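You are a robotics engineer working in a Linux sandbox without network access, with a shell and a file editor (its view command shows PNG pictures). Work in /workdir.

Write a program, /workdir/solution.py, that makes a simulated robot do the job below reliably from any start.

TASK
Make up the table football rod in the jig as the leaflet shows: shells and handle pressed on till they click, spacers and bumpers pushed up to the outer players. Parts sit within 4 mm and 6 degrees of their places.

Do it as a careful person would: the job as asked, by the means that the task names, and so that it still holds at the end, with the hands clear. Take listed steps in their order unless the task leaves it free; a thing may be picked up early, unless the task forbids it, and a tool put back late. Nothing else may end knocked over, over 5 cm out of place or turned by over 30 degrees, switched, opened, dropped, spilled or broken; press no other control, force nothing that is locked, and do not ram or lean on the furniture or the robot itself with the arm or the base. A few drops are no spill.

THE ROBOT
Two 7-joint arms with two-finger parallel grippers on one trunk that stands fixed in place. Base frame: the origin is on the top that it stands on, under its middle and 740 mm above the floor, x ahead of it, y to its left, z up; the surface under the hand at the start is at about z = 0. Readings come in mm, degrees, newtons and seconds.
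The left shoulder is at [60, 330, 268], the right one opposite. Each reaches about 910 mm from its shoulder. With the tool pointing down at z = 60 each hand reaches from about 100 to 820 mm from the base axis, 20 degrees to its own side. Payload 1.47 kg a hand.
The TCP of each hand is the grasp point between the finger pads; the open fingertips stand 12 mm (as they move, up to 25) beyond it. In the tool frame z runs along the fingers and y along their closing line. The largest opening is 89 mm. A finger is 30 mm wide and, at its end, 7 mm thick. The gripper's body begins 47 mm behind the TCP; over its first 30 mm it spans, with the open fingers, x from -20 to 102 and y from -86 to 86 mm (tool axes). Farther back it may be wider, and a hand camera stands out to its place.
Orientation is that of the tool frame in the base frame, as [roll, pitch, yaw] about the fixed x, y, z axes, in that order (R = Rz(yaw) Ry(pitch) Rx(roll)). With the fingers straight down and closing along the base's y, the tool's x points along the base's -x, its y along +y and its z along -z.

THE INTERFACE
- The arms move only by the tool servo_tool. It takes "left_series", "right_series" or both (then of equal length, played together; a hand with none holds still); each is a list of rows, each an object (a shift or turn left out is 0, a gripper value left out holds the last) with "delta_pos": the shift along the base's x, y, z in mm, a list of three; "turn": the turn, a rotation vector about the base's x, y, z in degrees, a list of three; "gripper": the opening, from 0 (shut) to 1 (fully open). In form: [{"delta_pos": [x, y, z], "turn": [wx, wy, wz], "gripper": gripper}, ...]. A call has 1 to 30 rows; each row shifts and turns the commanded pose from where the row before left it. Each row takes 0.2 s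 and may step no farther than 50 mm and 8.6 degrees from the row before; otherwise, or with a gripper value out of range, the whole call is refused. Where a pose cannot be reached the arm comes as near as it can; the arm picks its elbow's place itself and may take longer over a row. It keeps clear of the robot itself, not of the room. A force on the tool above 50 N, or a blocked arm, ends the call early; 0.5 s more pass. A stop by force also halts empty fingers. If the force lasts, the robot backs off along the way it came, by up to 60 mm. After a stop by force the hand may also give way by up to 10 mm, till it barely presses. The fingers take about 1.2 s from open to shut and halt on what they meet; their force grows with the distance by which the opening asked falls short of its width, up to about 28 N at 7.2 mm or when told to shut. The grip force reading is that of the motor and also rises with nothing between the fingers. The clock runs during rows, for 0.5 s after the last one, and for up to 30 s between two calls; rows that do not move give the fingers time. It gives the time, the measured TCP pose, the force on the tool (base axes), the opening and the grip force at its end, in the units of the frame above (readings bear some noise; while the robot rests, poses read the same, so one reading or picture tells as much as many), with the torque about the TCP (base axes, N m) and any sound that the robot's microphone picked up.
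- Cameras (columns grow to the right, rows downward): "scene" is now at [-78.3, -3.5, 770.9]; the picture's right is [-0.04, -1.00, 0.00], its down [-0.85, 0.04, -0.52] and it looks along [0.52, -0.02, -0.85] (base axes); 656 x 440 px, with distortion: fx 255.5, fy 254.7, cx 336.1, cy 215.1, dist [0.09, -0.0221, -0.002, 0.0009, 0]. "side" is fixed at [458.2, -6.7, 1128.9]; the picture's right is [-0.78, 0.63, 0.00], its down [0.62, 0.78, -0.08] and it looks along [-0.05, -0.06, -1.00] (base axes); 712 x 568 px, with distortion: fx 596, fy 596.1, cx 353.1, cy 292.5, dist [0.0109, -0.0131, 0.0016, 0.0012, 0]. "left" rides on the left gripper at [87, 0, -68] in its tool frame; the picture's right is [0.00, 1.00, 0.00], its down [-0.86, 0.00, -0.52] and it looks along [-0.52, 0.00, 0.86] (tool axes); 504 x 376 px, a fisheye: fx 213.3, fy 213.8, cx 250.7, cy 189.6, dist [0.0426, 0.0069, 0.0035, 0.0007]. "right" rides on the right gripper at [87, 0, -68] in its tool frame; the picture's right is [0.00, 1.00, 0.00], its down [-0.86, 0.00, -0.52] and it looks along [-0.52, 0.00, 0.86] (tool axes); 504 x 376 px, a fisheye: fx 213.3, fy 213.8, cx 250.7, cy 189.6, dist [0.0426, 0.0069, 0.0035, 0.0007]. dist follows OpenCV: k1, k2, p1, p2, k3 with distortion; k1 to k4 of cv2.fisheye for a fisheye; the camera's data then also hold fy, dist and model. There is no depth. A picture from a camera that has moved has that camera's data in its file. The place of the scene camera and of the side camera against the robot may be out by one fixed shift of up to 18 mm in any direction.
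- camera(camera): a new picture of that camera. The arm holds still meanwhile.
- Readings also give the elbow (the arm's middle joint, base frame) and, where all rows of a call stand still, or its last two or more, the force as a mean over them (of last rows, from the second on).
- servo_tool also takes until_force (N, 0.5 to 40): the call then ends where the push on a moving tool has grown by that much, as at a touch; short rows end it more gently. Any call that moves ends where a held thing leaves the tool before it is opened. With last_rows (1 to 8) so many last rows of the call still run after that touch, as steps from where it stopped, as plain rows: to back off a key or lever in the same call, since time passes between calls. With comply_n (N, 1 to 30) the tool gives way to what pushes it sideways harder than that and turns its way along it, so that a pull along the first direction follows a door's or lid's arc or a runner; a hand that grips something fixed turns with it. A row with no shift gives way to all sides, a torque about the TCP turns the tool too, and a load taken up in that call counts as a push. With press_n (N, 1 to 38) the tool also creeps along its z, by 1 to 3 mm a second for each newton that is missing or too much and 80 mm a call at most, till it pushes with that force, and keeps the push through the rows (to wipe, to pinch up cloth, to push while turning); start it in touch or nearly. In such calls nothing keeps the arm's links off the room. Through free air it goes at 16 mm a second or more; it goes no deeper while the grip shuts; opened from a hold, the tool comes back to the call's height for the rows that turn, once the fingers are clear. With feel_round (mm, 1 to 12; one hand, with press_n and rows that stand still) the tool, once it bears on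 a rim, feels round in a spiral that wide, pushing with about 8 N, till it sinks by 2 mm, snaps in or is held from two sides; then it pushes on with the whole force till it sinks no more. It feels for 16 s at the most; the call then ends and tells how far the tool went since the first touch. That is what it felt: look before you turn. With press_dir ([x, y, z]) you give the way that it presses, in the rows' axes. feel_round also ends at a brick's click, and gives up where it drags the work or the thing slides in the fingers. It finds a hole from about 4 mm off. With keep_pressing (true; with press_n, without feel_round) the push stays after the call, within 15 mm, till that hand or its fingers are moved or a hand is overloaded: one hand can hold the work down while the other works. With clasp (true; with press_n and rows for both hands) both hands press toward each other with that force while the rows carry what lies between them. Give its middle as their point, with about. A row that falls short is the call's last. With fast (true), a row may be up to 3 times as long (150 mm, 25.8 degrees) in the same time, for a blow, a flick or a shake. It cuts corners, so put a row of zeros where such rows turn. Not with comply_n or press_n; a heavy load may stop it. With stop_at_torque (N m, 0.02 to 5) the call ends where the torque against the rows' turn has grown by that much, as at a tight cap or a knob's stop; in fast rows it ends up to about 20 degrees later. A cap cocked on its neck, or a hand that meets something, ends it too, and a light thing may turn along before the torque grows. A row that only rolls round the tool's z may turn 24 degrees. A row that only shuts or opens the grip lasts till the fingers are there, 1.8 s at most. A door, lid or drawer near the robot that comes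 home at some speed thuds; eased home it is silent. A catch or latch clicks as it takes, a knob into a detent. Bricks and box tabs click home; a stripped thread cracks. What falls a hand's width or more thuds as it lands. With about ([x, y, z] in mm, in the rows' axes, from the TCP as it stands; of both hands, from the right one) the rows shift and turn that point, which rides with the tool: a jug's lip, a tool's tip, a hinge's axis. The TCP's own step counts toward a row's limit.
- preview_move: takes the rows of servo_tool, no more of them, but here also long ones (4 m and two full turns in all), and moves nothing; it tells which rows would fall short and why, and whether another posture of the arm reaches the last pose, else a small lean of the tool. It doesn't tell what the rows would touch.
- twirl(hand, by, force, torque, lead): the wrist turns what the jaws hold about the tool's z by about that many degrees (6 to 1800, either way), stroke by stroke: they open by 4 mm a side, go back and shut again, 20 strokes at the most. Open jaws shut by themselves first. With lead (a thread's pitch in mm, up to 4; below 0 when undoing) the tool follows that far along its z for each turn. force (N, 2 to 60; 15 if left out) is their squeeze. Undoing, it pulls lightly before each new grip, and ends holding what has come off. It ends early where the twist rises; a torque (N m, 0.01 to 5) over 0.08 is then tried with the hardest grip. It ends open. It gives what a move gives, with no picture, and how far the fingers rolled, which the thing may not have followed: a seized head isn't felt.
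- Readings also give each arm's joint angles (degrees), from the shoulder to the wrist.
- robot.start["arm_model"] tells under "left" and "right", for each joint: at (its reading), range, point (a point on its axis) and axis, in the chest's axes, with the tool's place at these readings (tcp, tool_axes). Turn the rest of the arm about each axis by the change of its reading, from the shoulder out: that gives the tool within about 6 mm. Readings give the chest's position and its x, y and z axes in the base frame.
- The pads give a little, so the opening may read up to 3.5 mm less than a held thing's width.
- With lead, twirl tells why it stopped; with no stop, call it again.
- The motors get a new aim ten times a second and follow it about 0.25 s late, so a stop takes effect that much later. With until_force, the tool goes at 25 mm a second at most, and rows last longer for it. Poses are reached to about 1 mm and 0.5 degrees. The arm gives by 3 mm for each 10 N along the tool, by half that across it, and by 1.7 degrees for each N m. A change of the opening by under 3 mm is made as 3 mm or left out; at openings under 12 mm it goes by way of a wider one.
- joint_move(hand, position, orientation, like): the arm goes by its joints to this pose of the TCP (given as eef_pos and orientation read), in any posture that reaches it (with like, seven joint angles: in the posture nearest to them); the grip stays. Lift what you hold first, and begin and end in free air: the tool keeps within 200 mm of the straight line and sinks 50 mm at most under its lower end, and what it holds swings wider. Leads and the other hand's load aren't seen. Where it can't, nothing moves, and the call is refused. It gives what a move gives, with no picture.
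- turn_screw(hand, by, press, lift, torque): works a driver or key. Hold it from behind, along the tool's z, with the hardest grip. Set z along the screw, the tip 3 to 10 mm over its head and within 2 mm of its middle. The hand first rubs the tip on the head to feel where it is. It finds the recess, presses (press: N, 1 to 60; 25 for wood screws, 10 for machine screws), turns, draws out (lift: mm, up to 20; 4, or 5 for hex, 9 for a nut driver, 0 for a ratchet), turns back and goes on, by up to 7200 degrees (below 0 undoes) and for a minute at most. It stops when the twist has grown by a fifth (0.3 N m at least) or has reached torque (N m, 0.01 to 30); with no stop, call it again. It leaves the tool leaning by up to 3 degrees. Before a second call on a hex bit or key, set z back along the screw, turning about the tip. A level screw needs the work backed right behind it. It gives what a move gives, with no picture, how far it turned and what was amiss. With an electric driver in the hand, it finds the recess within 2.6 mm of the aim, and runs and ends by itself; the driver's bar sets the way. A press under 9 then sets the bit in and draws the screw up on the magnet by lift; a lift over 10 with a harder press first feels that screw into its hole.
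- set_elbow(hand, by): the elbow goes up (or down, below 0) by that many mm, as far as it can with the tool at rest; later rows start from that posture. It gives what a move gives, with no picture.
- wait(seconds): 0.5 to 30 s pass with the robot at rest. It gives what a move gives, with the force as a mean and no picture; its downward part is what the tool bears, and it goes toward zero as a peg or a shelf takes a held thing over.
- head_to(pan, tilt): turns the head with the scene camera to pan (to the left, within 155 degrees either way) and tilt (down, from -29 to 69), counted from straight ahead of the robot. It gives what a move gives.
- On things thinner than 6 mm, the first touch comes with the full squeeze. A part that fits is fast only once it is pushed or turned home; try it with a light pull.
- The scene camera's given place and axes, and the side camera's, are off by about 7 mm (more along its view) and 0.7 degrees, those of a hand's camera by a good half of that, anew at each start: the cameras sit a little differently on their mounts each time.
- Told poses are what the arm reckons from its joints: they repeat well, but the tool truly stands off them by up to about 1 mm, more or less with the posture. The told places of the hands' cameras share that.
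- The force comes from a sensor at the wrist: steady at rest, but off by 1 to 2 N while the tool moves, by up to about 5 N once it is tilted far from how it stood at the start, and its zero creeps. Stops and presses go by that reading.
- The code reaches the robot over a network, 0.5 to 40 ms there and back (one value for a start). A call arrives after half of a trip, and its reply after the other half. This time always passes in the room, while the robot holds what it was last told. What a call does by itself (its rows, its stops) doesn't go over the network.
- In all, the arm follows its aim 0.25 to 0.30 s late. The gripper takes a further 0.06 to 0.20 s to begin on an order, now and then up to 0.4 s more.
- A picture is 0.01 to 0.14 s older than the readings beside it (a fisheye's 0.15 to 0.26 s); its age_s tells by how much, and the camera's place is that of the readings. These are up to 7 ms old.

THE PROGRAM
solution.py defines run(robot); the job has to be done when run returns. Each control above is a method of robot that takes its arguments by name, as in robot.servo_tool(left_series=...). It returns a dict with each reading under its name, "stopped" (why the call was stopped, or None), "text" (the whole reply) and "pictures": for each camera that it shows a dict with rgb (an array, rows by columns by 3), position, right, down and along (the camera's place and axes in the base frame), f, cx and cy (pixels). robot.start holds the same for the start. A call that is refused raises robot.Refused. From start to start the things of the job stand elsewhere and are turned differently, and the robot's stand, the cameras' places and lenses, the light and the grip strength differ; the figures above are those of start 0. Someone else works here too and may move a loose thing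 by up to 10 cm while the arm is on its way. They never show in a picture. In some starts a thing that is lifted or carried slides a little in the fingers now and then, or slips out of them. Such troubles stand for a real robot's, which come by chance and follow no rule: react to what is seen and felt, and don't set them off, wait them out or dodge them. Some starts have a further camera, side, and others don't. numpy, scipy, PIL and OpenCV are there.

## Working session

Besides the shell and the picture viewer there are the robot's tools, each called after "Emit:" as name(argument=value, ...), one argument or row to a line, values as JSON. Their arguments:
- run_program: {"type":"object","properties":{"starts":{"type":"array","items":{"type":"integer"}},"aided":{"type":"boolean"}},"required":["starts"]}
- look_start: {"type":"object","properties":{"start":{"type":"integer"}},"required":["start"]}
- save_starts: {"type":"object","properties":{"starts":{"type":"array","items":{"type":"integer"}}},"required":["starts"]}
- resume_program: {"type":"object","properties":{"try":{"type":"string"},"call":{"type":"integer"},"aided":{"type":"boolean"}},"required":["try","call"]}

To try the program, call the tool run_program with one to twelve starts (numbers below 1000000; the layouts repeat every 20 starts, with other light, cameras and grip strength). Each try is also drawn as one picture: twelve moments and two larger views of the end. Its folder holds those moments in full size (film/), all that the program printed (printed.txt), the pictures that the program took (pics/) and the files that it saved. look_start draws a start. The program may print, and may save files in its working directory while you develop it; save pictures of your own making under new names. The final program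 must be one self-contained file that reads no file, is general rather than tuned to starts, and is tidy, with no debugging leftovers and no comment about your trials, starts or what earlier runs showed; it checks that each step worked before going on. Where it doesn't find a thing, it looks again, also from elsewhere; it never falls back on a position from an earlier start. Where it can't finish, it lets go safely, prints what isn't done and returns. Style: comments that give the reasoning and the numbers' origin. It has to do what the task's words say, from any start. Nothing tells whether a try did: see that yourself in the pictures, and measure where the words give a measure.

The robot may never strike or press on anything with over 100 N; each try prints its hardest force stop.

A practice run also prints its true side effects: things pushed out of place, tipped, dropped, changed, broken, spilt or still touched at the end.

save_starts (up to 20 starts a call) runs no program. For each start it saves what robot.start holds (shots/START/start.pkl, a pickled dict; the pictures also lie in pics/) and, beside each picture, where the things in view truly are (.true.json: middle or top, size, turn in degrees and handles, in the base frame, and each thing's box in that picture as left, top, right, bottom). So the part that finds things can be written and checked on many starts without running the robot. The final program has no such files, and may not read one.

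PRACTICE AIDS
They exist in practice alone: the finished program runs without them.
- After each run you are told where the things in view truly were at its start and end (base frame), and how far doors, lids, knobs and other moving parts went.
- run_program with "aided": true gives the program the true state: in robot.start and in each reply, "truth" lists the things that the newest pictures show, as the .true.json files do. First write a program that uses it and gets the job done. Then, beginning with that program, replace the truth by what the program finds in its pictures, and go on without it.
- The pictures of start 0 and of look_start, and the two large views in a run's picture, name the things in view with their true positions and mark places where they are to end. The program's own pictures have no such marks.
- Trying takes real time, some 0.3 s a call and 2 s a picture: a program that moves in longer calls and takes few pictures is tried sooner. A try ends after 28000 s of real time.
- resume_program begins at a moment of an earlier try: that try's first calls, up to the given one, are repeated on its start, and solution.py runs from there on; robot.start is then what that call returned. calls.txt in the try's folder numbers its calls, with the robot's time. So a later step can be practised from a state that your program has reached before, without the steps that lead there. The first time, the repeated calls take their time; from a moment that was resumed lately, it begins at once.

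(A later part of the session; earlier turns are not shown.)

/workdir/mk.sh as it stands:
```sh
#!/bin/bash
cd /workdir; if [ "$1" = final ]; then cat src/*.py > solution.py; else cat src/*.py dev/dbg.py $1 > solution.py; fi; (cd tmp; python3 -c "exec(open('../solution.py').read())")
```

```bash
cd /workdir && ./mk.sh; head -30 runs/034_start97/log.txt | cut -c1-400; ls runs/034_start97 runs/034_start97/film; sed -n 40,70p runs/034_start97/calls.txt | cut -c1-250
```

```text
c60 92s       ! servo_tool the right forearm leant on something, up to 50 N hardest press of base, trunk or arm so far: 48 N stopped in row 17 (right hand): the arm was blocked (forearm on something outside); the commanded pose is now the measured one
c60 92s PRINT Setback: stopped in row 17 (right hand): the arm was blocked (forearm on something outside); the commanded pose is now the measured one.
c61 94s       ! servo_tool the right forearm leant on something, up to 12 N hardest press of base, trunk or arm so far: 48 N
c62 96s       ! servo_tool the right forearm leant on something, up to 57 N hardest press of base, trunk or arm so far: 56 N stopped in row 4 (right hand): the arm was blocked (forearm on something outside); the commanded pose is now the measured one
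c62 96s PRINT Setback: stopped in row 4 (right hand): the arm was blocked (forearm on something outside); the commanded pose is now the measured one.
c63 97s       ! servo_tool hardest press of base, trunk or arm so far: 56 N
c64 98s       ! servo_tool hardest press of base, trunk or arm so far: 56 N
c66 101s       ! servo_tool hardest press of base, trunk or arm so far: 56 N
c67 104s       ! servo_tool hardest press of base, trunk or arm so far: 56 N
c68 106s       ! servo_tool the right forearm leant on something, up to 35 N hardest press of base, trunk or arm so far: 56 N stopped in row 5 (right hand): the arm was blocked (forearm on something outside); the commanded pose is now the measured one
c68 106s PRINT Setback: stopped in row 5 (right hand): the arm was blocked (forearm on something outside); the commanded pose is now the measured one.
c69 107s       ! servo_tool hardest press of base, trunk or arm so far: 56 N
c70 109s       ! servo_tool hardest press of base, trunk or arm so far: 56 N
c71 110s       ! servo_tool the right forearm leant on something, up to 22 N hardest press of base, trunk or arm so far: 56 N stopped in row 2 (right hand): the arm was blocked (forearm on something outside); the commanded pose is now the measured one
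c71 110s PRINT Setback: stopped in row 2 (right hand): the arm was blocked (forearm on something outside); the commanded pose is now the measured one.
c72 112s       ! servo_tool hardest press of base, trunk or arm so far: 56 N
c73 113s       ! servo_tool hardest press of base, trunk or arm so far: 56 N
c74 114s       ! servo_tool hardest press of base, trunk or arm so far: 56 N
c76 116s       ! servo_tool hardest press of base, trunk or arm so far: 56 N
c77 117s       ! servo_tool hardest press of base, trunk or arm so far: 56 N
c78 120s       ! servo_tool the right forearm leant on something, up to 48 N hardest press of base, trunk or arm so far: 56 N stopped in row 6 (right hand): the arm was blocked (forearm on something outside); the commanded pose is now the measured one
c78 120s PRINT Setback: stopped in row 6 (right hand): the arm was blocked (forearm on something outside); the commanded pose is now the measured one.
c79 121s       ! servo_tool hardest press of base, trunk or arm so far: 56 N
c80 122s       ! servo_tool hardest press of base, trunk or arm so far: 56 N
c81 123s       ! servo_tool hardest press of base, trunk or arm so far: 56 N
c82 124s       ! servo_tool hardest press of base, trunk or arm so far: 56 N
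c84 127s       ! servo_tool hardest press of base, trunk or arm so far: 56 N
c86 131s       ! servo_tool hardest press of base, trunk or arm so far: 56 N
c89 135s       ! servo_tool hardest press of base, trunk or arm so far: 56 N
c91 138s       ! servo_tool hardest press of base, trunk or arm so far: 56 N
runs/034_start97:
calls.txt
film
film.png
jm.txt
log.txt
pics
printed.txt
solution.py
v_000.pkl
v_001.pkl
v_002.pkl
v_003.pkl
v_004.pkl
v_005.pkl
v_006.pkl
v_007.pkl
v_008.pkl
v_009.pkl
v_010.pkl
v_011.pkl
v_012.pkl
v_013.pkl
v_014.pkl
v_015.pkl
v_016.pkl
v_017.pkl
v_018.pkl
v_019.pkl
v_020.pkl
v_021.pkl
v_022.pkl
v_023.pkl
v_024.pkl
v_025.pkl

runs/034_start97/film:
00_0s.png
01_19s.png
02_40s.png
03_58s.png
04_79s.png
05_98s.png
06_124s.png
07_147s.png
08_174s.png
09_206s.png
10_242s.png
11_276s.png
40 69.3 s set_elbow
41 70.2 s servo_tool
42 70.2 s camera
43 71.7 s servo_tool
44 72.8 s set_elbow
45 73.9 s servo_tool
46 73.9 s camera
47 76.9 s servo_tool
48 76.9 s camera
49 78.5 s servo_tool
50 79.4 s set_elbow
51 80.3 s servo_tool
52 80.3 s camera
53 83.4 s servo_tool
54 84.3 s set_elbow
55 85.4 s servo_tool
56 85.4 s camera
57 86.8 s servo_tool
58 87.8 s set_elbow
59 87.9 s camera
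60 92.2 s servo_tool
61 93.5 s servo_tool
62 95.5 s servo_tool
63 96.8 s servo_tool
64 98.3 s servo_tool
65 99.3 s set_elbow
66 100.7 s servo_tool
67 103.8 s servo_tool
68 106.0 s servo_tool
69 107.3 s servo_tool
70 108.6 s servo_tool
```

```bash
cd /workdir && cat src/a_head.py src/d_arm.py
```

```text
"""Make up the table football rod in its jig.

The leaflet's order: three back shells into the nests (heads away from the robot), the rod into
their grooves (collars astride the middle player, long end to the right), three front shells
pressed on, two spacers, two bumpers, the handle.

Everything is found with the two hand cameras, whose mounts are first calibrated on the jig's
screws. Holds and ways are chosen against a model of what stands on the top. Each step is checked by
sight, touch or sound. After any setback the hands let go, whatever is unaccounted for is looked for
anew, and the work goes on from the first step that is not done.

Lengths are in mm, angles in degrees, forces in N; a pose is a 4 x 4 matrix.
"""
from collections import namedtuple
from contextlib import suppress
from copy import copy
from functools import cached_property, lru_cache, partial
from itertools import islice, product
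from typing import NamedTuple

import cv2
import numpy as np
from scipy.ndimage import gaussian_filter
from scipy.optimize import linear_sum_assignment
from scipy.spatial.transform import Rotation

X, Y, Z = np.eye(3)
norm, inv = np.linalg.norm, np.linalg.inv


class Trouble(Exception):
    """A step went otherwise than planned; it may be tried again after a new look."""


class FellShort(Trouble):
    """An arm did not get to its aim, without having touched anything."""


def best(choices):
    """The tuple whose first member is the greatest."""
    return max(choices, key=lambda choice: choice[0])


def cheapest_first(choices):
    """Tuples in the order of their first member, a cost; an infinite cost rules one out."""
    return sorted((c for c in choices if c[0] < np.inf), key=lambda choice: choice[0])


# ------------------------------------------------------------------------------------ poses

def shift(v):
    pose = np.eye(4)
    pose[:3, 3] = v
    return pose


def turn(v):
    pose = np.eye(4)
    pose[:3, :3] = cv2.Rodrigues(np.radians(np.asarray(v, float)))[0]
    return pose


def nudged(pose, by):
    """A pose after a shift and a turn, six numbers, in its own axes."""
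    return pose @ shift(by[:3]) @ turn(by[3:])


def place(pose):
    return pose[:3, 3]


def carry(pose, points):
    """Points given in the pose's own frame, in the frame around it."""
    return np.asarray(points, float) @ pose[:3, :3].T + pose[:3, 3]


def turn_between(a, b):
    """The rotation vector, in base axes, that takes pose a to pose b."""
    return Rotation.from_matrix(b[:3, :3] @ a[:3, :3].T).as_rotvec(degrees=True)


def near(a, b, mm, degrees):
    return norm(place(a) - place(b)) <= mm and norm(turn_between(a, b)) <= degrees


def unit(v):
    return v / (norm(v, axis=-1, keepdims=True) + 1e-12)


def bearing(v):
    return np.degrees(np.arctan2(v[1], v[0]))


def angle(a, b):
    return np.degrees(np.arccos(np.clip(unit(a) @ unit(b), -1, 1)))


def wrap(a):
    return (a + 180) % 360 - 180


def flat(x, y, z, yaw):
    """A level pose."""
    return shift([x, y, z]) @ turn(yaw * Z)


def tool_pose(at, twist, pitch=0):
    """Fingers down at a point, the camera's side toward the bearing `twist`.

    A positive pitch swings the fingertips toward the camera's side.
    """
    return shift(at) @ turn(twist * Z) @ turn(180 * X) @ turn(pitch * Y)


# ------------------------------------------------------------------------------------- arms

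UPPER_ARM, FOREARM = 297.7, 351.2       # these five from the joints' points in arm_model
FOREARM_CRANK = 12.75                   # the forearm's axis against the line elbow to wrist
WRIST_BACK, WRIST_ASIDE = 246.8, 76     # the wrist joint, from the TCP
TRAVEL_HEIGHT = 110                     # a carried part then hangs above all but the leaflet
SWING_HEIGHT = TRAVEL_HEIGHT + 50       # joint_move may dip by 50 mm
MOST_ROWS = 30                          # in one call of servo_tool


def lean_and_twist(pose):
    """Split a tool pose into a twist about the vertical and, after it, a lean."""
    lean = unit(np.cross(-Z, pose[:3, 2])) * angle(-Z, pose[:3, 2])
    return lean, bearing((turn(-lean) @ pose)[:3, 0])


# The first joint sets the heading, the elbow the stretch from shoulder to wrist, and the last two
# joints the bend and the roll.
Posture = namedtuple("Posture", "elbow wrist heading stretch bend roll")


class Arm:
    """One arm: its readings, the pose last commanded (aim), and ways to move it."""

    def __init__(self, robot, name, on_snap):
        self.robot, self.name, self.on_snap = robot, name, on_snap
        self.side = 1 if name == "left" else -1
        self.shoulder = np.array([60, 330 * self.side, 268.0])
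        self.mount = np.zeros(6)
        self.jig = None             # where the jig is by this arm's own reckoning
        self.load = None            # what the jaws hold, with its pose in the tool frame
        self.source = None          # where the load can be put back
        self.asked = FULLY_OPEN     # the opening last asked for
        self.stance = None          # the pose that the hand is making for or working at
        self.shunned = []           # stances at which something went wrong
        self.note(robot.wait(seconds=0.5))
        self.aim = self.pose

    def note(self, reply):
        """Take in a reply's readings, and listen for a part that snaps home."""
        self.reply = reply
        self.pose = shift(reply[self.name + "_eef_pos"])
        self.pose[:3, :3] = Rotation.from_euler(
            "xyz", reply[self.name + "_orientation"], degrees=True).as_matrix()
        self.force = np.array(reply[self.name + "_force"])
        self.opening = reply[self.name + "_opening"]
        self.joints = reply[self.name + "_joint angles"]
        if any(line.startswith("heard") and ("snap" in line or "click" in line)
               for line in reply["text"].splitlines()):
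            self.on_snap()

    def call(self, control, **arguments):
        try:
            return getattr(self.robot, control)(**arguments)
        except self.robot.Refused as refusal:
            raise FellShort(f"{control} was refused: {refusal}") from refusal

    def posture(self, pose):
        """The elbow-up posture for a tool pose; the wrist's place is found by iteration."""
        along = pose[:3, 2]
        flange = place(pose) - WRIST_BACK * along
        forearm = unit((flange - self.shoulder) * [1, 1, 0])
        for _ in range(6):
            ahead = unit(forearm - (forearm @ along) * along)
            wrist = flange - WRIST_ASIDE * ahead
            span = wrist - self.shoulder
            stretch, out = norm(span), unit(span * [1, 1, 0])
            cosine = (stretch ** 2 + FOREARM ** 2 - UPPER_ARM ** 2) / (2 * stretch * FOREARM)
            slope = np.arcsin(span[2] / stretch) - np.arccos(np.clip(cosine, -1, 1))
            axis = slope - np.radians(FOREARM_CRANK)
            forearm = unit(forearm + 2 * (out * np.cos(axis) + Z * np.sin(axis)))
        elbow = wrist - FOREARM * (out * np.cos(slope) + Z * np.sin(slope))
        roll = bearing([pose[:3, 0] @ ahead, pose[:3, 1] @ ahead])
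        return Posture(elbow, wrist, bearing(out), stretch, angle(forearm, along), roll)

    def strain(self, pose):
        """0 for an easy pose, more toward the ends of the joints, inf where it is out of reach.

        The bounds are the joints' ranges in arm_model, less a margin.
        """
        p = self.posture(pose)
        # preview_move keeps a hand 150 to 180 mm from the other shoulder.
        hand = np.vstack([carry(pose, np.outer([60, 150, WRIST_BACK], -Z)), p.wrist])
        apart = norm(hand - self.shoulder * [1, -1, 1], axis=1).min()
        if not (105 < p.stretch < 632 and 10 < p.bend < 150 and abs(p.roll) < 168 and apart > 150
                and -90 < self.side * p.heading < 125):     # else the arm is round its own column
            return np.inf
        folded = 100 * (p.stretch < 135)    # the elbow is at its end; only swinging it aside helps
        return folded + max(0, 190 - apart) + max(0, 20 - p.bend) + (
            max(0, 160 - p.stretch) + max(0, p.stretch - 590) + max(0, abs(p.roll) - 150)) / 2

    def play(self, rows, **options):
        """Run rows. Returns whether the touch asked for by until_force ended them."""
        for first in range(0, len(rows), MOST_ROWS):
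            batch = rows[first:first + MOST_ROWS]
            self.note(self.call("servo_tool", **{self.name + "_series": batch}, **options))
            for row in batch:
                at = place(self.aim) + row.get("delta_pos", 0)
                self.aim = turn(row.get("turn", [0, 0, 0])) @ self.aim
                self.aim[:3, 3] = at
            stopped, short = self.reply["stopped"], "as far as the arm can" in self.reply["text"]
            # After a stop or a row that fell short, the robot goes on from where the tool is.
            astray = norm(self.force) < 5 and not near(self.aim, self.pose, 1.5, 0.8)
            if stopped or short or astray:
                self.aim = self.pose
            if stopped and "as was asked" not in stopped:
                raise Trouble(stopped)
            if stopped or short:
                return bool(stopped)
        return False

    def rows_through(self, poses, step, degrees=8.5):
        """Rows from the aim through poses; a row may step by 50 mm and 8.6 degrees at most."""
        rows, last = [], self.aim
        for pose in poses:
            way, swing = place(pose) - place(last), turn_between(last, pose)
            n = int(max(1, np.ceil(norm(way) / step), np.ceil(norm(swing) / degrees)))
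            rows += [{"delta_pos": (way / n).tolist(), "turn": (swing / n).tolist()}] * n
            last = pose
        return rows

    def arrive(self, goal):
        if not near(self.pose, goal, 4, 2):
            raise FellShort(f"the {self.name} hand fell short of its aim")

    def move(self, *poses, step=30):
        """Go through free air, straight from pose to pose."""
        self.play(self.rows_through(poses, step) + [{}])
        self.arrive(poses[-1])

    def feel(self, way, force, step=2):
        """Go along a vector till the push has grown by that force; returns whether it did.

        The reading is off by up to 2 N on the way, so no touch under 3.5 N is asked for. It has to
        be a single call, as each call counts the growth anew.
        """
        goal = shift(way) @ self.aim
        rows = self.rows_through([goal], max(step, norm(way) / (MOST_ROWS - 1)))
        touched = self.play(rows, until_force=force)
        if not touched:
            self.arrive(goal)
        return touched

    def press(self, direction, snapped):
        """From a touch, press harder step by step till it has snapped. Fits take up to 35 N."""
        for force in (12, 18, 24, 31, 38, 38):
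            if not snapped():
                self.play([{}] * 10, press_n=force, press_dir=direction.tolist(),
                          keep_pressing=True)
        self.play([{"delta_pos": (-5 * direction).tolist()}] * 4 + [{}] * 2)
        self.aim = self.pose

    def wipe(self, way):
        """From a touch, go along a level vector; the 5 N on what is touched take it along."""
        rows = self.rows_through([shift(way) @ self.aim], 6)
        self.play([{}] * 3 + rows, press_n=5, press_dir=(-Z).tolist())
        self.aim = self.pose

    def route(self, goal, height, bow):
        """Poses to a goal: up to that TCP height, across with a bow to one side, and down.

        The tool twists the way round that keeps the last joint within its range.
        """
        def coordinates(pose, roll):
            out = place(pose) - self.shoulder
            lean, twist = lean_and_twist(pose)
            twist = bearing(out) + roll + wrap(twist - bearing(out) - roll)
            return np.r_[place(pose)[:2], max(pose[2, 3], height), twist, lean]

        start = coordinates(self.aim, self.side * self.joints[6])
        end = coordinates(goal, self.posture(goal).roll)
        change = end - start
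        n = int(max(1, norm(change[:3]) / 35, norm(change[3:]) / 8)) + 1
        poses = []
        for share in np.linspace(0, 1, n + 1):
            c = start + share * change
            pose = (shift(c[:3] + np.sin(np.pi * share) * bow) @ turn(c[4:])
                    @ tool_pose([0, 0, 0], c[3]))
            # Nearer than this to a shoulder, the elbow folds up or the other arm is in the way.
            flange = place(pose) - WRIST_BACK * pose[:3, 2]
            out = min(((flange - self.shoulder * [1, s, 1]) * [1, 1, 0] for s in (1, -1)), key=norm)
            detour = min(max(0, 225 - norm(out)), 30 * n * min(share, 1 - share))
            poses.append(shift(detour * unit(out)) @ pose)
        return poses + [goal]

    def reaches(self, poses):
        """Whether the robot says that it can follow these poses from where the tool is."""
        rows = self.rows_through(poses, np.inf, np.inf)
        return "short" not in self.call("preview_move", **{self.name + "_series": rows})["text"]

    def swing(self, goal):
        """Go to a pose by the joints, into the elbow-up posture."""
        p, like = self.posture(goal), np.array(self.joints)
        like[[0, 2, 4, 5]] = -self.side * p.heading, 0, 0, p.bend
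        angles = Rotation.from_matrix(goal[:3, :3]).as_euler("xyz", degrees=True)
        self.note(self.call("joint_move", hand=self.name, position=place(goal).tolist(),
                            orientation=angles.tolist(), like=like.tolist()))
        self.aim = self.pose

    def raise_elbow(self):
        """Return to the elbow-up posture that the planning assumes; the elbow drifts on the way."""
        def drifted(by):
            p = self.posture(self.pose)
            return norm(self.reply[self.name + "_elbow"] - p.elbow) > by and p.stretch > 135

        if drifted(50):
            self.note(self.call("set_elbow", hand=self.name, by=200))
            self.aim = here = self.pose
            if drifted(80):         # set_elbow takes 70 mm aside for near enough to the top
                self.move(shift(max(0, SWING_HEIGHT - here[2, 3]) * Z) @ here)
                with suppress(FellShort):
                    self.swing(self.pose)
                self.move(here)

    def grip(self, opening):
        self.asked = min(opening, FULLY_OPEN)
        if abs(self.asked - self.opening) > 1:
            self.play([{"gripper": self.asked / FULLY_OPEN}, {}, {}])

    def grips_something(self):
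        return self.opening > self.asked + 5

    def look(self):
        picture = self.call("camera", camera=self.name)["pictures"][self.name]
        return View(picture, self.pose, self.opening, self.mount)
```

```bash
cd /workdir && cat src/f_job.py | head -300
```

```text
# -------------------------------------------------------------------------------------- job

class Step:
    """A part and its seat in the jig's frame; run_in is its straight way there."""

    def __init__(self, model, side, seat, run_in=-12 * Z):
        where = {1: "left ", 0: "middle ", -1: "right "}[side] if COUNT[model] > 1 else ""
        self.name = f"the {where}{model.name}"
        self.model, self.side, self.seat, self.run_in = model, side, seat, run_in


def threaded(model, side, y):
    """A sleeve's step: from 10 mm before one end of the rod till its leading face is at y."""
    run = (ROD_SHORT if side > 0 else ROD_LONG) + 10 - y
    seat = ROD_SEAT @ flat(side * (y + LENGTH[model] / 2), 0, 0, 90 + 90 * side)
    return Step(model, side, seat, -side * run * Y)


HANDLE_BORE = 45        # its depth
# The middle player is closed first, as it then holds the rod by its collars.
STEPS = (
    [Step(BACK, side, shift([0, 150 * side, NEST_FLOOR])) for side in (-1, 0, 1)]
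    + [Step(ROD, 0, ROD_SEAT, -20 * Z)]
    + [Step(FRONT, side, shift([0, 150 * side, NEST_FLOOR + SHELL_THICK])) for side in (0, 1, -1)]
    + [threaded(SPACER, side, PLAYER_SIDE) for side in (1, -1)]
    + [threaded(BUMPER, side, PLAYER_SIDE + LENGTH[SPACER]) for side in (1, -1)]
    + [threaded(HANDLE, -1, ROD_LONG - HANDLE_BORE)])
COVERED_BY = {BACK: ROD, SPACER: BUMPER}

# Where a part does not go in at once it is tried this far aside; the fits have about 1 mm play.
# The jaws centre a part, so it is tried farther in the first direction, which is along the pads.
SEARCH = sorted((p for p in product(range(-5, 6), range(-2, 3)) if sum(p) % 2 == 0),
                key=lambda p: np.hypot(p[0], 1.4 * p[1]))[:21]

# How far a part's pose may be off (see fit): in the jaws, where it can only slide toward the
# fingertips and tip, and in its seat.
HELD = {BACK: [2, 0.3, 3, 0.3, 4, 0.5], FRONT: [2, 0.3, 3, 0.3, 4, 0.5],
        SPACER: [0.15, 0.3, 3, 0, 0.5, 0.5], BUMPER: [0.15, 0.3, 3, 0, 0.5, 0.5],
        HANDLE: [0.15, 0.3, 3, 0, 4, 0.5]}
SEATED = np.array([3, 3, 3, 0.2, 2, 2])
SETBACKS = 20           # the robot gives up after so many


class Job:
    def __init__(self, robot):
        self.bench = Bench()
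        self.hints = []         # parts that are unaccounted for, where they were last known to be
        self.put_aside = []     # parts that have been laid where they are easier to take
        self.short = {}         # by step: how far a sleeve on the rod may still be from its seat
        self.latest = STEPS[0]  # the step whose part was brought last
        self.snapped = set()    # the steps whose click has been heard
        self.done = set()       # the steps that have passed their check
        self.arms = [Arm(robot, name, self.hear_snap) for name in ("left", "right")]

    def hear_snap(self):
        if self.latest.model in (FRONT, HANDLE):
            self.snapped.add(self.latest)

    # Getting about

    def travel(self, arm, goal):
        if not near(arm.pose, goal, 20, 10):
            arm.move(*self.bench.route(arm, goal)[:-1], step=35 if arm.load else 45)
            arm.raise_elbow()
        if not near(arm.pose, goal, 1.5, 1):
            arm.move(goal)

    def other(self, arm):
        return self.arms[arm.side > 0]

    def lower_first(self):
        return sorted(self.arms, key=lambda arm: arm.pose[2, 3])

    def park(self, arm):
        """High up and off to the arm's own side, as far as the top reaches."""
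        x, y = 400, arm.shoulder[1]
        if self.bench.jig is not None:
            x, y, _ = carry(self.bench.jig, [250, 510 * arm.side, 0])
        goal = tool_pose([x, arm.side * np.clip(arm.side * y, 330, 620), 330], 0)
        try:
            self.travel(arm, goal)
        except FellShort:       # a cornered arm can only get out by its joints
            arm.play(arm.rows_through([shift((330 - arm.aim[2, 3]) * Z) @ arm.aim], 30))
            if arm.pose[2, 3] < SWING_HEIGHT:
                raise
            arm.swing(goal)

    def use(self, arm):
        """Give an arm the bench to itself."""
        self.park(self.other(arm))
        return arm

    def hover(self, arm, tool, height=28):
        arm.stance = tool
        self.travel(arm, shift(height * upward(tool)) @ tool)

    def descend(self, arm, tool):
        """From hovering, come down by feel."""
        up = upward(tool)
        if not near(arm.aim, shift(28 * up) @ tool, 0.3, 0.3):
            arm.move(shift(28 * up) @ tool)
        if arm.feel(place(tool) - place(arm.aim), 8, 4) and not near(arm.pose, tool, 2.5, 2):
            raise Trouble(f"the {arm.name} hand met something on its way down")

    def withdraw(self, arm):
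        arm.load = None
        if arm.grips_something():
            arm.grip(arm.opening + JAW_ROOM)
        arm.move(shift(35 * upward(arm.aim)) @ arm.aim, step=12)
        arm.stance = None

    def feasible(self, plans, run_in=0 * X):
        """The first of the plans whose poses the robot itself says it can reach, or None.

        How near it lets a hand come to a column depends on how wide the jaws then stand. The poses
        are asked for 1.5 mm nearer to the columns, to leave room for corrections.
        """
        verdicts = {}

        def reachable(arm, hold, pose, way):
            key, tool = (arm, id(hold), id(pose)), pose @ hold.tool
            if key not in verdicts:
                self.use(arm).grip(hold.width + hold.room)
                poses = arm.route(shift(-way) @ tool, TRAVEL_HEIGHT, 0)[-2::-3][::-1]
                verdicts[key] = arm.reaches(poses + [
                    shift(-share * way - 1.5 * X) @ tool for share in (1, 0.75, 0.5, 0.25)] + [
                    shift(-hold.short * unit(way) - 1.5 * X) @ tool])
            return verdicts[key]

        for plan in plans:
            stages = [(plan.source, 0 * X), (plan.target, run_in)]
            if len(verdicts) < 60 and all(reachable(plan.arm, plan.hold, pose, way)
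                                          for pose, way in stages if pose is not None):
                self.use(plan.arm).grip(plan.hold.width + plan.hold.room)
                return plan
        return None

    # Looking

    def look_from(self, arm, poses):
        self.use(arm)
        views = []
        for pose in poses:
            with suppress(FellShort):       # a picture from where the hand got to will do
                self.hover(arm, pose, 0)
            arm.grip(FULLY_OPEN)
            views.append(arm.look())
        arm.stance = None
        return views

    def sweep(self, x, asides):
        """For each arm, views from above the leaflet's height, at distances aside of the middle."""
        middle = 0 if self.bench.jig is None else carry(self.bench.jig, TOP[0].middle)[1]
        return {arm: self.look_from(arm, [
            tool_pose([x, middle + arm.side * y, 280], -90 * arm.side, 15 if y < 400 else 5)
            for y in asides]) for arm in self.lower_first()}

    def close_views(self, pose, count):
        return self.look_from(*self.bench.viewpoints(self.lower_first(), place(pose), count))

    def find_jig(self, x):
        """Draw the hands in and find the jig from above.

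        Nearer to the robot than x = 380, an elbow would swing out sideways.
        """
        self.bench.jig = None
        for arm in sorted(self.arms, key=lambda arm: -arm.side * arm.pose[1, 3]):
            arm.move(shift([400, 280 * arm.side, 300] - place(arm.aim)) @ arm.aim)
            arm.raise_elbow()
        first = self.sweep(x, (250, 30))
        found = Survey(sum(first.values(), [])).find(JIG, 0, range(-24, 25, 3), 1)
        if not found or found[0][1] < LIKE_ENOUGH:
            raise Trouble("the jig is not to be seen")
        self.bench.jig = found[0][0]
        return first

    def set_up(self, x):
        """Find the jig, calibrate each camera on its screws, and find what is laid out."""
        first = self.find_jig(x)
        wide = self.sweep(x, (0, 250, 500))
        self.bench.find_fixtures(sum(wide.values(), []))
        for arm in self.lower_first():
            middle = bearing(place(self.bench.jig) - arm.shoulder) / 2
            # Twists tell the camera's offset from the jig's, heights tell its tilt from both.
            close = self.look_from(arm, [
                tool_pose(carry(self.bench.jig, [x - 380, y, z]), middle + twist, pitch)
                for twist, y, z, pitch in ((-75, 0, 150, 0), (-75, -40, 80, 0), (0, 0, 190, -15),
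                                           (0, 0, 100, 0), (75, 40, 80, 0), (75, 0, 150, 0))])
            arm.mount, arm.jig = calibrate(first[arm] + wide[arm] + close, self.bench.jig)
            self.bench.jig = arm.jig
        for part, score in self.bench.sightings(sum(wide.values(), [])):
            # From afar it can't be told which way round the handle lies.
            if score > LIKE_ENOUGH and self.bench.missing(part.model):
                (self.hints if part.model is HANDLE else self.bench.loose).append(part)

    def study(self, hint):
        """Look closely at where a missing part may be."""
        model = next(filter(self.bench.missing, (hint.model, *akin(hint.model))), None)
        spot = shift(MARKS[HANDLE].at if model is HANDLE else 0 * X)
        views = self.close_views(hint.pose @ spot, 3) if model else []
        part = make_out(model, hint.pose, views, self.bench.things()) if len(views) > 1 else None
        if part and self.bench.missing(part.model):
            self.bench.loose.append(self.bench.settled(part))

    def find_missing(self):
        """Look where missing parts last were, then all over, then all over from elsewhere."""
        while self.hints:
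            self.study(self.hints.pop())
        for x, asides in ((400, (0, 250, 500)), (330, (0, 130)), (520, (120, 380))):
            if any(map(self.bench.missing, COUNT)):
                for hint, score in self.bench.sightings(sum(self.sweep(x, asides).values(), [])):
                    if score > 0.52:        # a fallen part shows only half of its patches
                        self.study(hint)
        for model in filter(self.bench.missing, COUNT):
            raise Trouble(f"a {model.name} is not to be found")

    def lose(self, part):
        self.bench.forget(part)
        self.hints.append(part)

    def see_load(self, arm):
        """Allow for a slide in the jaws, where it is more than the camera's own error."""
        model, held = arm.load
        if model in HELD:
            pose, share = fit(model, arm.pose @ held, [arm.look()], HELD[model], (12, 8, 5, 3, 3))
            seen = inv(arm.pose) @ pose
            if share > 0.55 and not near(seen, held, 1.2 if model in SHELLS else 2.5, 2):
                arm.load = Thing(model, seen)
            if model in SHELLS and (share < 0.4 or not near(seen, held, 12, 15)):
                raise Trouble(f"the {model.name} has slid too far in the jaws")

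    def inspect(self, step):
        """A placed shell's or the rod's pose in the frame of its seat; None if it is not seated.

        Two views may show that it is, but it takes a second look from four sides to say no.
        """
        doubt, play, enough = SEATED, 2.5, 0.4
        if step.model is ROD:           # only its collars show, and they are half hidden
            doubt, play, enough = SEATED * [1, 1, 1, 0, 0.1, 0.1], 4.5, 0.25
        for count in (2, 4):
            views = self.close_views(self.bench.placed[step].pose, count)
            if len(views) < 2:
                raise Trouble(f"no camera can get near {step.name}")
            seat = self.lower_first()[0].jig @ step.seat        # as the arm that looked has it
            pose, share = fit(step.model, seat, views, doubt, (10, 6, 3, 3))
            if share > enough and near(pose, seat, play, 3.5):
                return inv(seat) @ pose
        return None

    # Taking and putting down

    def seize(self, arm, part, hold):
        """Shut the jaws, and make sure by their opening that they have the part."""
        try:
            arm.grip(0)
            if not hold.width - 5.5 < arm.opening < hold.width + 4.5:   # the pads give by 3.5 mm
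                raise Trouble(f"the jaws shut to {arm.opening} mm, not on the {part.model.name}")
        except Trouble:
            arm.grip(max(arm.opening, hold.width) + hold.room)
            raise
        # The jaws centre it.
        off = carry(inv(arm.pose), place(part.pose @ hold.tool))[1]
        arm.load = Thing(part.model, shift(-off * Y) @ inv(arm.pose) @ part.pose)

    def take(self, plan):
        """Look once more from just above a part, grip it and lift it."""
        arm, hold = plan.arm, plan.hold
        self.hover(arm, plan.source @ hold.tool, 40)
        seen = locate(plan.part, arm.look())
        self.lose(plan.part)            # until it is safe in the jaws
        if seen is None:
            raise Trouble(f"a {plan.part.model.name} does not lie where it did")
        pose = seen @ inv(plan.part.pose) @ plan.source
        part = Thing(plan.part.model, pose)
        self.descend(arm, pose @ hold.tool)
        self.seize(arm, part, hold)
        self.hints.pop()
        arm.source = pose
        way = way_out(arm, part, hold, self.bench.things())
        if way is not None and way.any():
            arm.move(shift(1.5 * Z) @ arm.aim)
            if arm.feel(way, 6, 4):
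                raise Trouble(f"the {part.model.name} is caught under the rod")
        arm.move(shift(35 * Z) @ arm.aim, step=9)

    def set_down(self, arm, spot):
        self.hover(arm, shift(25 * Z) @ spot @ inv(arm.load.pose), 0)
        arm.feel(-30 * Z, 6 if arm.load.model is ROD else 4)
        self.bench.loose.append(self.bench.settled(Thing(arm.load.model, spot)))
        self.withdraw(arm)

    def move_aside(self, part, seat):
        """Put a part where it can be taken by the hold that its seat needs, if a hand can."""
        spots = (self.bench.spots(self.arms, part, seat) if part.model in SHELLS
                 else self.bench.berths(part, seat))
        for _ in range(8):
            plans = self.bench.plans(self.arms, part, list(islice(spots, 8)), -20 * Z, False)
            plan = self.feasible(plans, -20 * Z)
            if plan:
```

View /workdir/runs/034_start97/film.png

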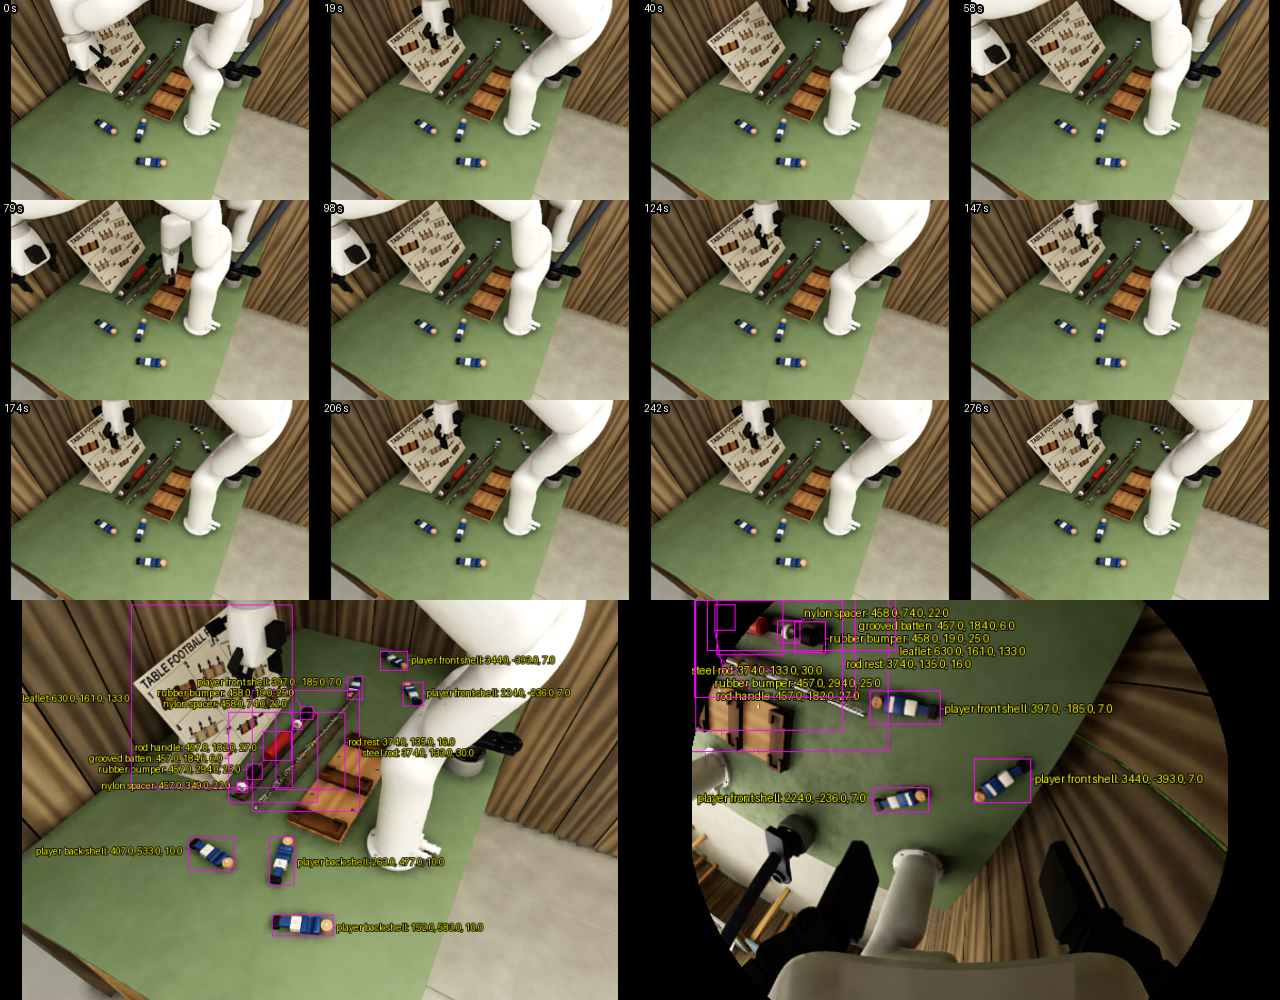

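```bash
cd /workdir && cat src/f_job.py | tail -n +300
```

```text
            if plan:
                self.take(plan)
                self.set_down(plan.arm, plan.target)
                self.put_aside.append(self.bench.loose[-1])
                if part.model not in SHELLS:        # it may have rolled
                    self.lose(self.bench.loose[-1])
                    self.find_missing()
                return True
        return False

    def draw_out(self, part):
        """Slide a part that the jaws can't get round into the open, under a fingertip.

        This always ends as a setback, so that the work starts afresh from a look at the part.
        """
        self.lose(part)
        plan = self.feasible(self.bench.drags(self.arms, part))
        if plan:
            arm, way = plan.arm, place(plan.target) - place(plan.source)
            self.hover(arm, shift(20 * Z) @ plan.source @ plan.hold.tool, 0)
            if arm.feel(-26 * Z, 4):
                arm.wipe(way)
                self.hints[-1] = Thing(part.model, shift(way) @ part.pose)
            arm.move(shift(35 * Z) @ arm.aim, step=12)
        raise Trouble(f"no hand could fetch a {part.model.name} from where it lay")

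    def worth_regripping(self, part, plans):
        return (part.model in SHELLS and all(plan.cost > DETOUR for plan in plans)
                and not any(part is other for other in self.put_aside))

    def turn_over(self, part, seat):
        """Pass an overturned shell from hand to hand, and put it down the right way up."""
        plans = cheapest_first(self.bench.pickups(self.arms, part, OVERTURNED))
        plan = self.feasible(p for p in plans if self.bench.meeting(p, self.other(p.arm)))
        if not plan:
            self.draw_out(part)
        giver, taker = plan.arm, self.other(plan.arm)
        meeting, hold = self.bench.meeting(plan, taker)
        spot = next((spot for spot in self.bench.spots(self.arms, part, seat)
                     if stance_cost(taker, spot, hold, self.bench.things(but=part)) < 20), None)
        if spot is None:
            raise Trouble("there is no free place to put a shell down")
        self.take(plan)
        self.travel(giver, meeting @ plan.hold.tool)
        self.see_load(giver)
        part = Thing(part.model, giver.pose @ giver.load.pose)
        tool = part.pose @ hold.tool
        taker.grip(hold.width + JAW_ROOM)
        try:
            self.travel(taker, tool @ shift(-140 * Z))
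            taker.move(tool @ shift(-25 * Z))
            taker.feel(25 * tool[:3, 2], 5, 3)
            self.seize(taker, part, hold)
            taker.source, giver.load = spot, None
        finally:
            for arm in self.arms:
                if not arm.load:
                    arm.grip(arm.opening + JAW_ROOM)
                    arm.move(arm.aim @ shift(-140 * Z))
                    self.park(arm)
        self.set_down(taker, spot)

    def let_go(self):
        """After a setback: put back what a hand still holds, and park the hands."""
        for arm in self.lower_first():
            arm.play([{}] * 4)
            if arm.load and not arm.grips_something():
                fallen = arm.pose @ arm.load.pose
                fallen[2, 3] = min(fallen[2, 3], ROD_SEAT[2, 3])
                self.hints.append(Thing(arm.load.model, fallen))
                arm.load = None
            elif arm.stance is not None:
                arm.shunned.append(arm.stance)
            arm.stance = None
            if arm.load:
                self.set_down(arm, arm.source)
                self.lose(self.bench.loose[-1])         # the setback may have come of mistaking it
            elif arm.pose[2, 3] < TRAVEL_HEIGHT - 10:
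                with suppress(FellShort):
                    self.withdraw(arm)
            if self.bench.jig is not None:
                self.park(arm)

    # Fitting the parts

    def lay(self, arm, step, target, run_in):
        """Lower a shell or the rod till it touches; on a wall or a pin it lands 5 mm too high."""
        for dx, dy in SEARCH[:13]:
            goal = target @ shift([dx, dy, 0]) @ inv(arm.load.pose)
            above = shift(-run_in) @ goal
            arm.move(shift((above[2, 3] - arm.aim[2, 3]) * Z) @ arm.aim, above)
            arm.feel(run_in - 4 * Z, 6 if step.model is ROD else 3.5, 1.2)
            if arm.pose[2, 3] < goal[2, 3] + 3.3:
                return
        raise Trouble(f"{step.name} does not drop into its seat")

    def thread(self, arm, step, target, run_in):
        """Get a sleeve 12 mm over the rod's end, by taps too light to turn it in the jaws.

        A bumper resists briefly as the rod enters it, so only a second touch means a miss.
        """
        start = shift(-run_in) @ target
        self.descend(arm, start @ inv(arm.load.pose))
        for dz, dy in SEARCH:
            before = start @ shift([0, dy, -dz]) @ inv(arm.load.pose)
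            goal = place(before) + 22 * unit(run_in)
            arm.move(before)
            try:
                if not all(arm.feel(goal - place(arm.aim), 5, 1.5) for _ in range(2)):
                    return
            except Trouble:
                arm.move(before)
                raise
        arm.move(before)
        raise Trouble(f"{step.name} does not go over the rod's end")

    def unplaced(self, model):
        return [step for step in STEPS if step.model is model and step not in self.bench.placed]

    def tidy(self):
        """Lay parts out properly again that have fallen onto the jig or turned over."""
        for part in list(self.bench.loose):
            seat = self.bench.jig @ self.unplaced(part.model)[0].seat
            if overturned(part):
                self.turn_over(part, seat)
            elif self.bench.on_jig(part):
                if not self.move_aside(part, seat) and part.model in SHELLS:
                    self.draw_out(part)

    def make_way_for_rod(self):
        """Move a front shell that the seated rod would put out of reach; returns whether it did."""
        ahead = copy(self.bench)
        ahead.loose = [part for part in ahead.loose if part.model is not ROD]
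        ahead.loose.append(Thing(ROD, ahead.jig @ ROD_SEAT))
        return any(
            self.worth_regripping(part, plans) and self.move_aside(part, ahead.jig @ later.seat)
            for later, part, plans in ahead.allot(self.arms, self.unplaced(FRONT)))

    def bring(self, step):
        """Fetch a part and lay it on its seat or slide it onto the rod, or prepare for that."""
        model, jig = step.model, self.bench.jig
        run_in = jig[:3, :3] @ step.run_in
        if model is ROD and self.make_way_for_rod():
            return
        _, part, plans = self.bench.allot(self.arms, self.unplaced(model))[0]
        plan = self.feasible(plans, run_in)
        if not plan or self.worth_regripping(part, [plan]):
            if self.move_aside(part, jig @ step.seat):
                return
            plan = self.feasible(plans, run_in)
        if not plan:
            self.draw_out(part)

        arm, target = plan.arm, plan.arm.jig @ inv(jig) @ plan.target
        self.take(plan)
        start = shift(-run_in) @ target @ inv(arm.load.pose)
        self.hover(arm, start, 28 if model in SLEEVES else 18)
        self.see_load(arm)
        self.latest = step
        (self.thread if model in SLEEVES else self.lay)(arm, step, target, run_in)
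        self.bench.placed[step] = Thing(model, jig @ step.seat)
        home, arm.load = target @ inv(arm.load.pose), None
        try:
            ahead = (place(home) - place(arm.aim)) @ unit(run_in) - plan.hold.short
            if model in SLEEVES and ahead > 2:
                arm.feel(ahead * unit(run_in), 8, 3)
        finally:
            self.short[step] = (place(home) - place(arm.pose)) @ unit(run_in)
        self.withdraw(arm)

    def unplace(self, step, why):
        """A part that is not in its place after all counts as missing again, unless it is fast."""
        if not (step in self.snapped or (step.model is ROD and self.snapped)):
            self.hints.append(self.bench.placed.pop(step))
        raise Trouble(f"{step.name} {why}")

    def stand_by(self, step, way):
        """Bring a hand to a placed part, less a way; returns the arm and its pose at the part."""
        plan = self.feasible(self.bench.pushes(self.arms, self.bench.placed[step], way), way)
        if not plan:
            raise Trouble(f"no hand can get at {step.name}")
        tool = plan.arm.jig @ inv(self.bench.jig) @ plan.target @ plan.hold.tool
        self.hover(plan.arm, shift(-way) @ tool)
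        self.descend(plan.arm, shift(-way) @ tool)
        return plan.arm, tool

    def push(self, step):
        """Push a placed part lightly, and hard only if it then stands just before its snap.

        A ring is home, and a front shell is over its pins, if it is felt within 2.5 mm of its seat:
        the 4 mm that are allowed, less the error of the touch.
        """
        along = self.bench.jig[:3, :3] @ unit(step.run_in)
        back = max(0, self.short[step]) + 6
        arm, tool = self.stand_by(step, back * along)
        try:
            touched = arm.feel((back + 6) * along, 4 if step.model is FRONT else 6, 1.2)
            self.short[step] = short = (place(tool) - place(arm.pose)) @ along
            in_place = touched and short < (2.5 if step.model is FRONT else np.inf)
            if in_place and step.model not in RINGS and step not in self.snapped:
                arm.press(along, lambda: step in self.snapped)
        finally:
            arm.move(shift(-4 * along) @ arm.aim)
        self.withdraw(arm)
        if not in_place:
            self.unplace(step, "is not felt where it belongs")
        if short > 2.5 if step.model in RINGS else step not in self.snapped:
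            arm.shunned.append(tool)
            raise Trouble(f"{step.name} has not gone home")

    def centre_rod(self, step):
        """Its collars leave it 2.5 mm of play each way, which pushing sleeves on uses up."""
        for _ in range(4):
            offset = self.inspect(step)
            if offset is None:
                self.unplace(step, "does not lie in the grooves")
            if abs(offset[0, 3]) < 1.3:     # poses are only reached to about 1 mm
                return
            way = -offset[0, 3] * self.bench.placed[step].pose[:3, 0]
            arm, _ = self.stand_by(step, way)
            arm.grip(0)
            arm.feel(way, 10, 1)
            self.withdraw(arm)
        raise Trouble("the rod does not stay centred")

    def finish(self, step):
        """Get a placed part home, or make sure that it still is, unless another now covers it."""
        if any(later.model is COVERED_BY.get(step.model) and later.side in (0, step.side)
               for later in self.bench.placed):
            return
        if step.model is ROD:
            self.centre_rod(step)
        elif step.model in SHELLS:
            seated = self.inspect(step) is not None
            if not seated and step not in self.snapped:
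                self.unplace(step, "does not lie in its seat")
            if step.model is FRONT and not (seated and step in self.snapped):
                self.push(step)
        elif step not in self.snapped:
            self.push(step)

    def assemble(self):
        """Go through the leaflet's steps, then once more to see that all has stayed in place."""
        self.tidy()
        for step in STEPS:
            for _ in range(8):              # shells may first have to be put aside
                if step not in self.bench.placed:
                    self.done.discard(step)
                    self.bring(step)
            if step not in self.bench.placed:
                raise Trouble(f"{step.name} can't be got into a hold that fits its seat")
            # Till a player is closed round the rod, a setback may have shifted anything in the jig.
            if step not in self.done or not self.snapped:
                self.finish(step)
            self.done.add(step)
        for step in STEPS:
            self.done.discard(step)
            self.finish(step)
            self.done.add(step)

    def work(self):
        """Assemble; after a setback let go, look again (for the jig, from elsewhere) and go on."""
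        ready = False
        for setback in range(SETBACKS):
            try:
                self.let_go()
                if not ready:
                    self.set_up(400 + 25 * (setback % 3))
                    ready = True
                self.find_missing()
                self.assemble()
                return
            except (Trouble, LookupError, ValueError, cv2.error) as trouble:    # or an odd picture
                print(f"Setback: {trouble}.")

    def leave(self):
        """End with empty hands, parked well clear of the work."""
        for _ in range(3):
            try:
                return self.let_go()
            except Trouble as trouble:
                print(f"Setback: {trouble}.")


def run(robot):
    job = Job(robot)
    job.work()
    job.leave()
    left = [step.name for step in STEPS if step not in job.done]
    print(f"Not done, or not made sure of: {', '.join(left)}." if left else "The rod is made up.")
```

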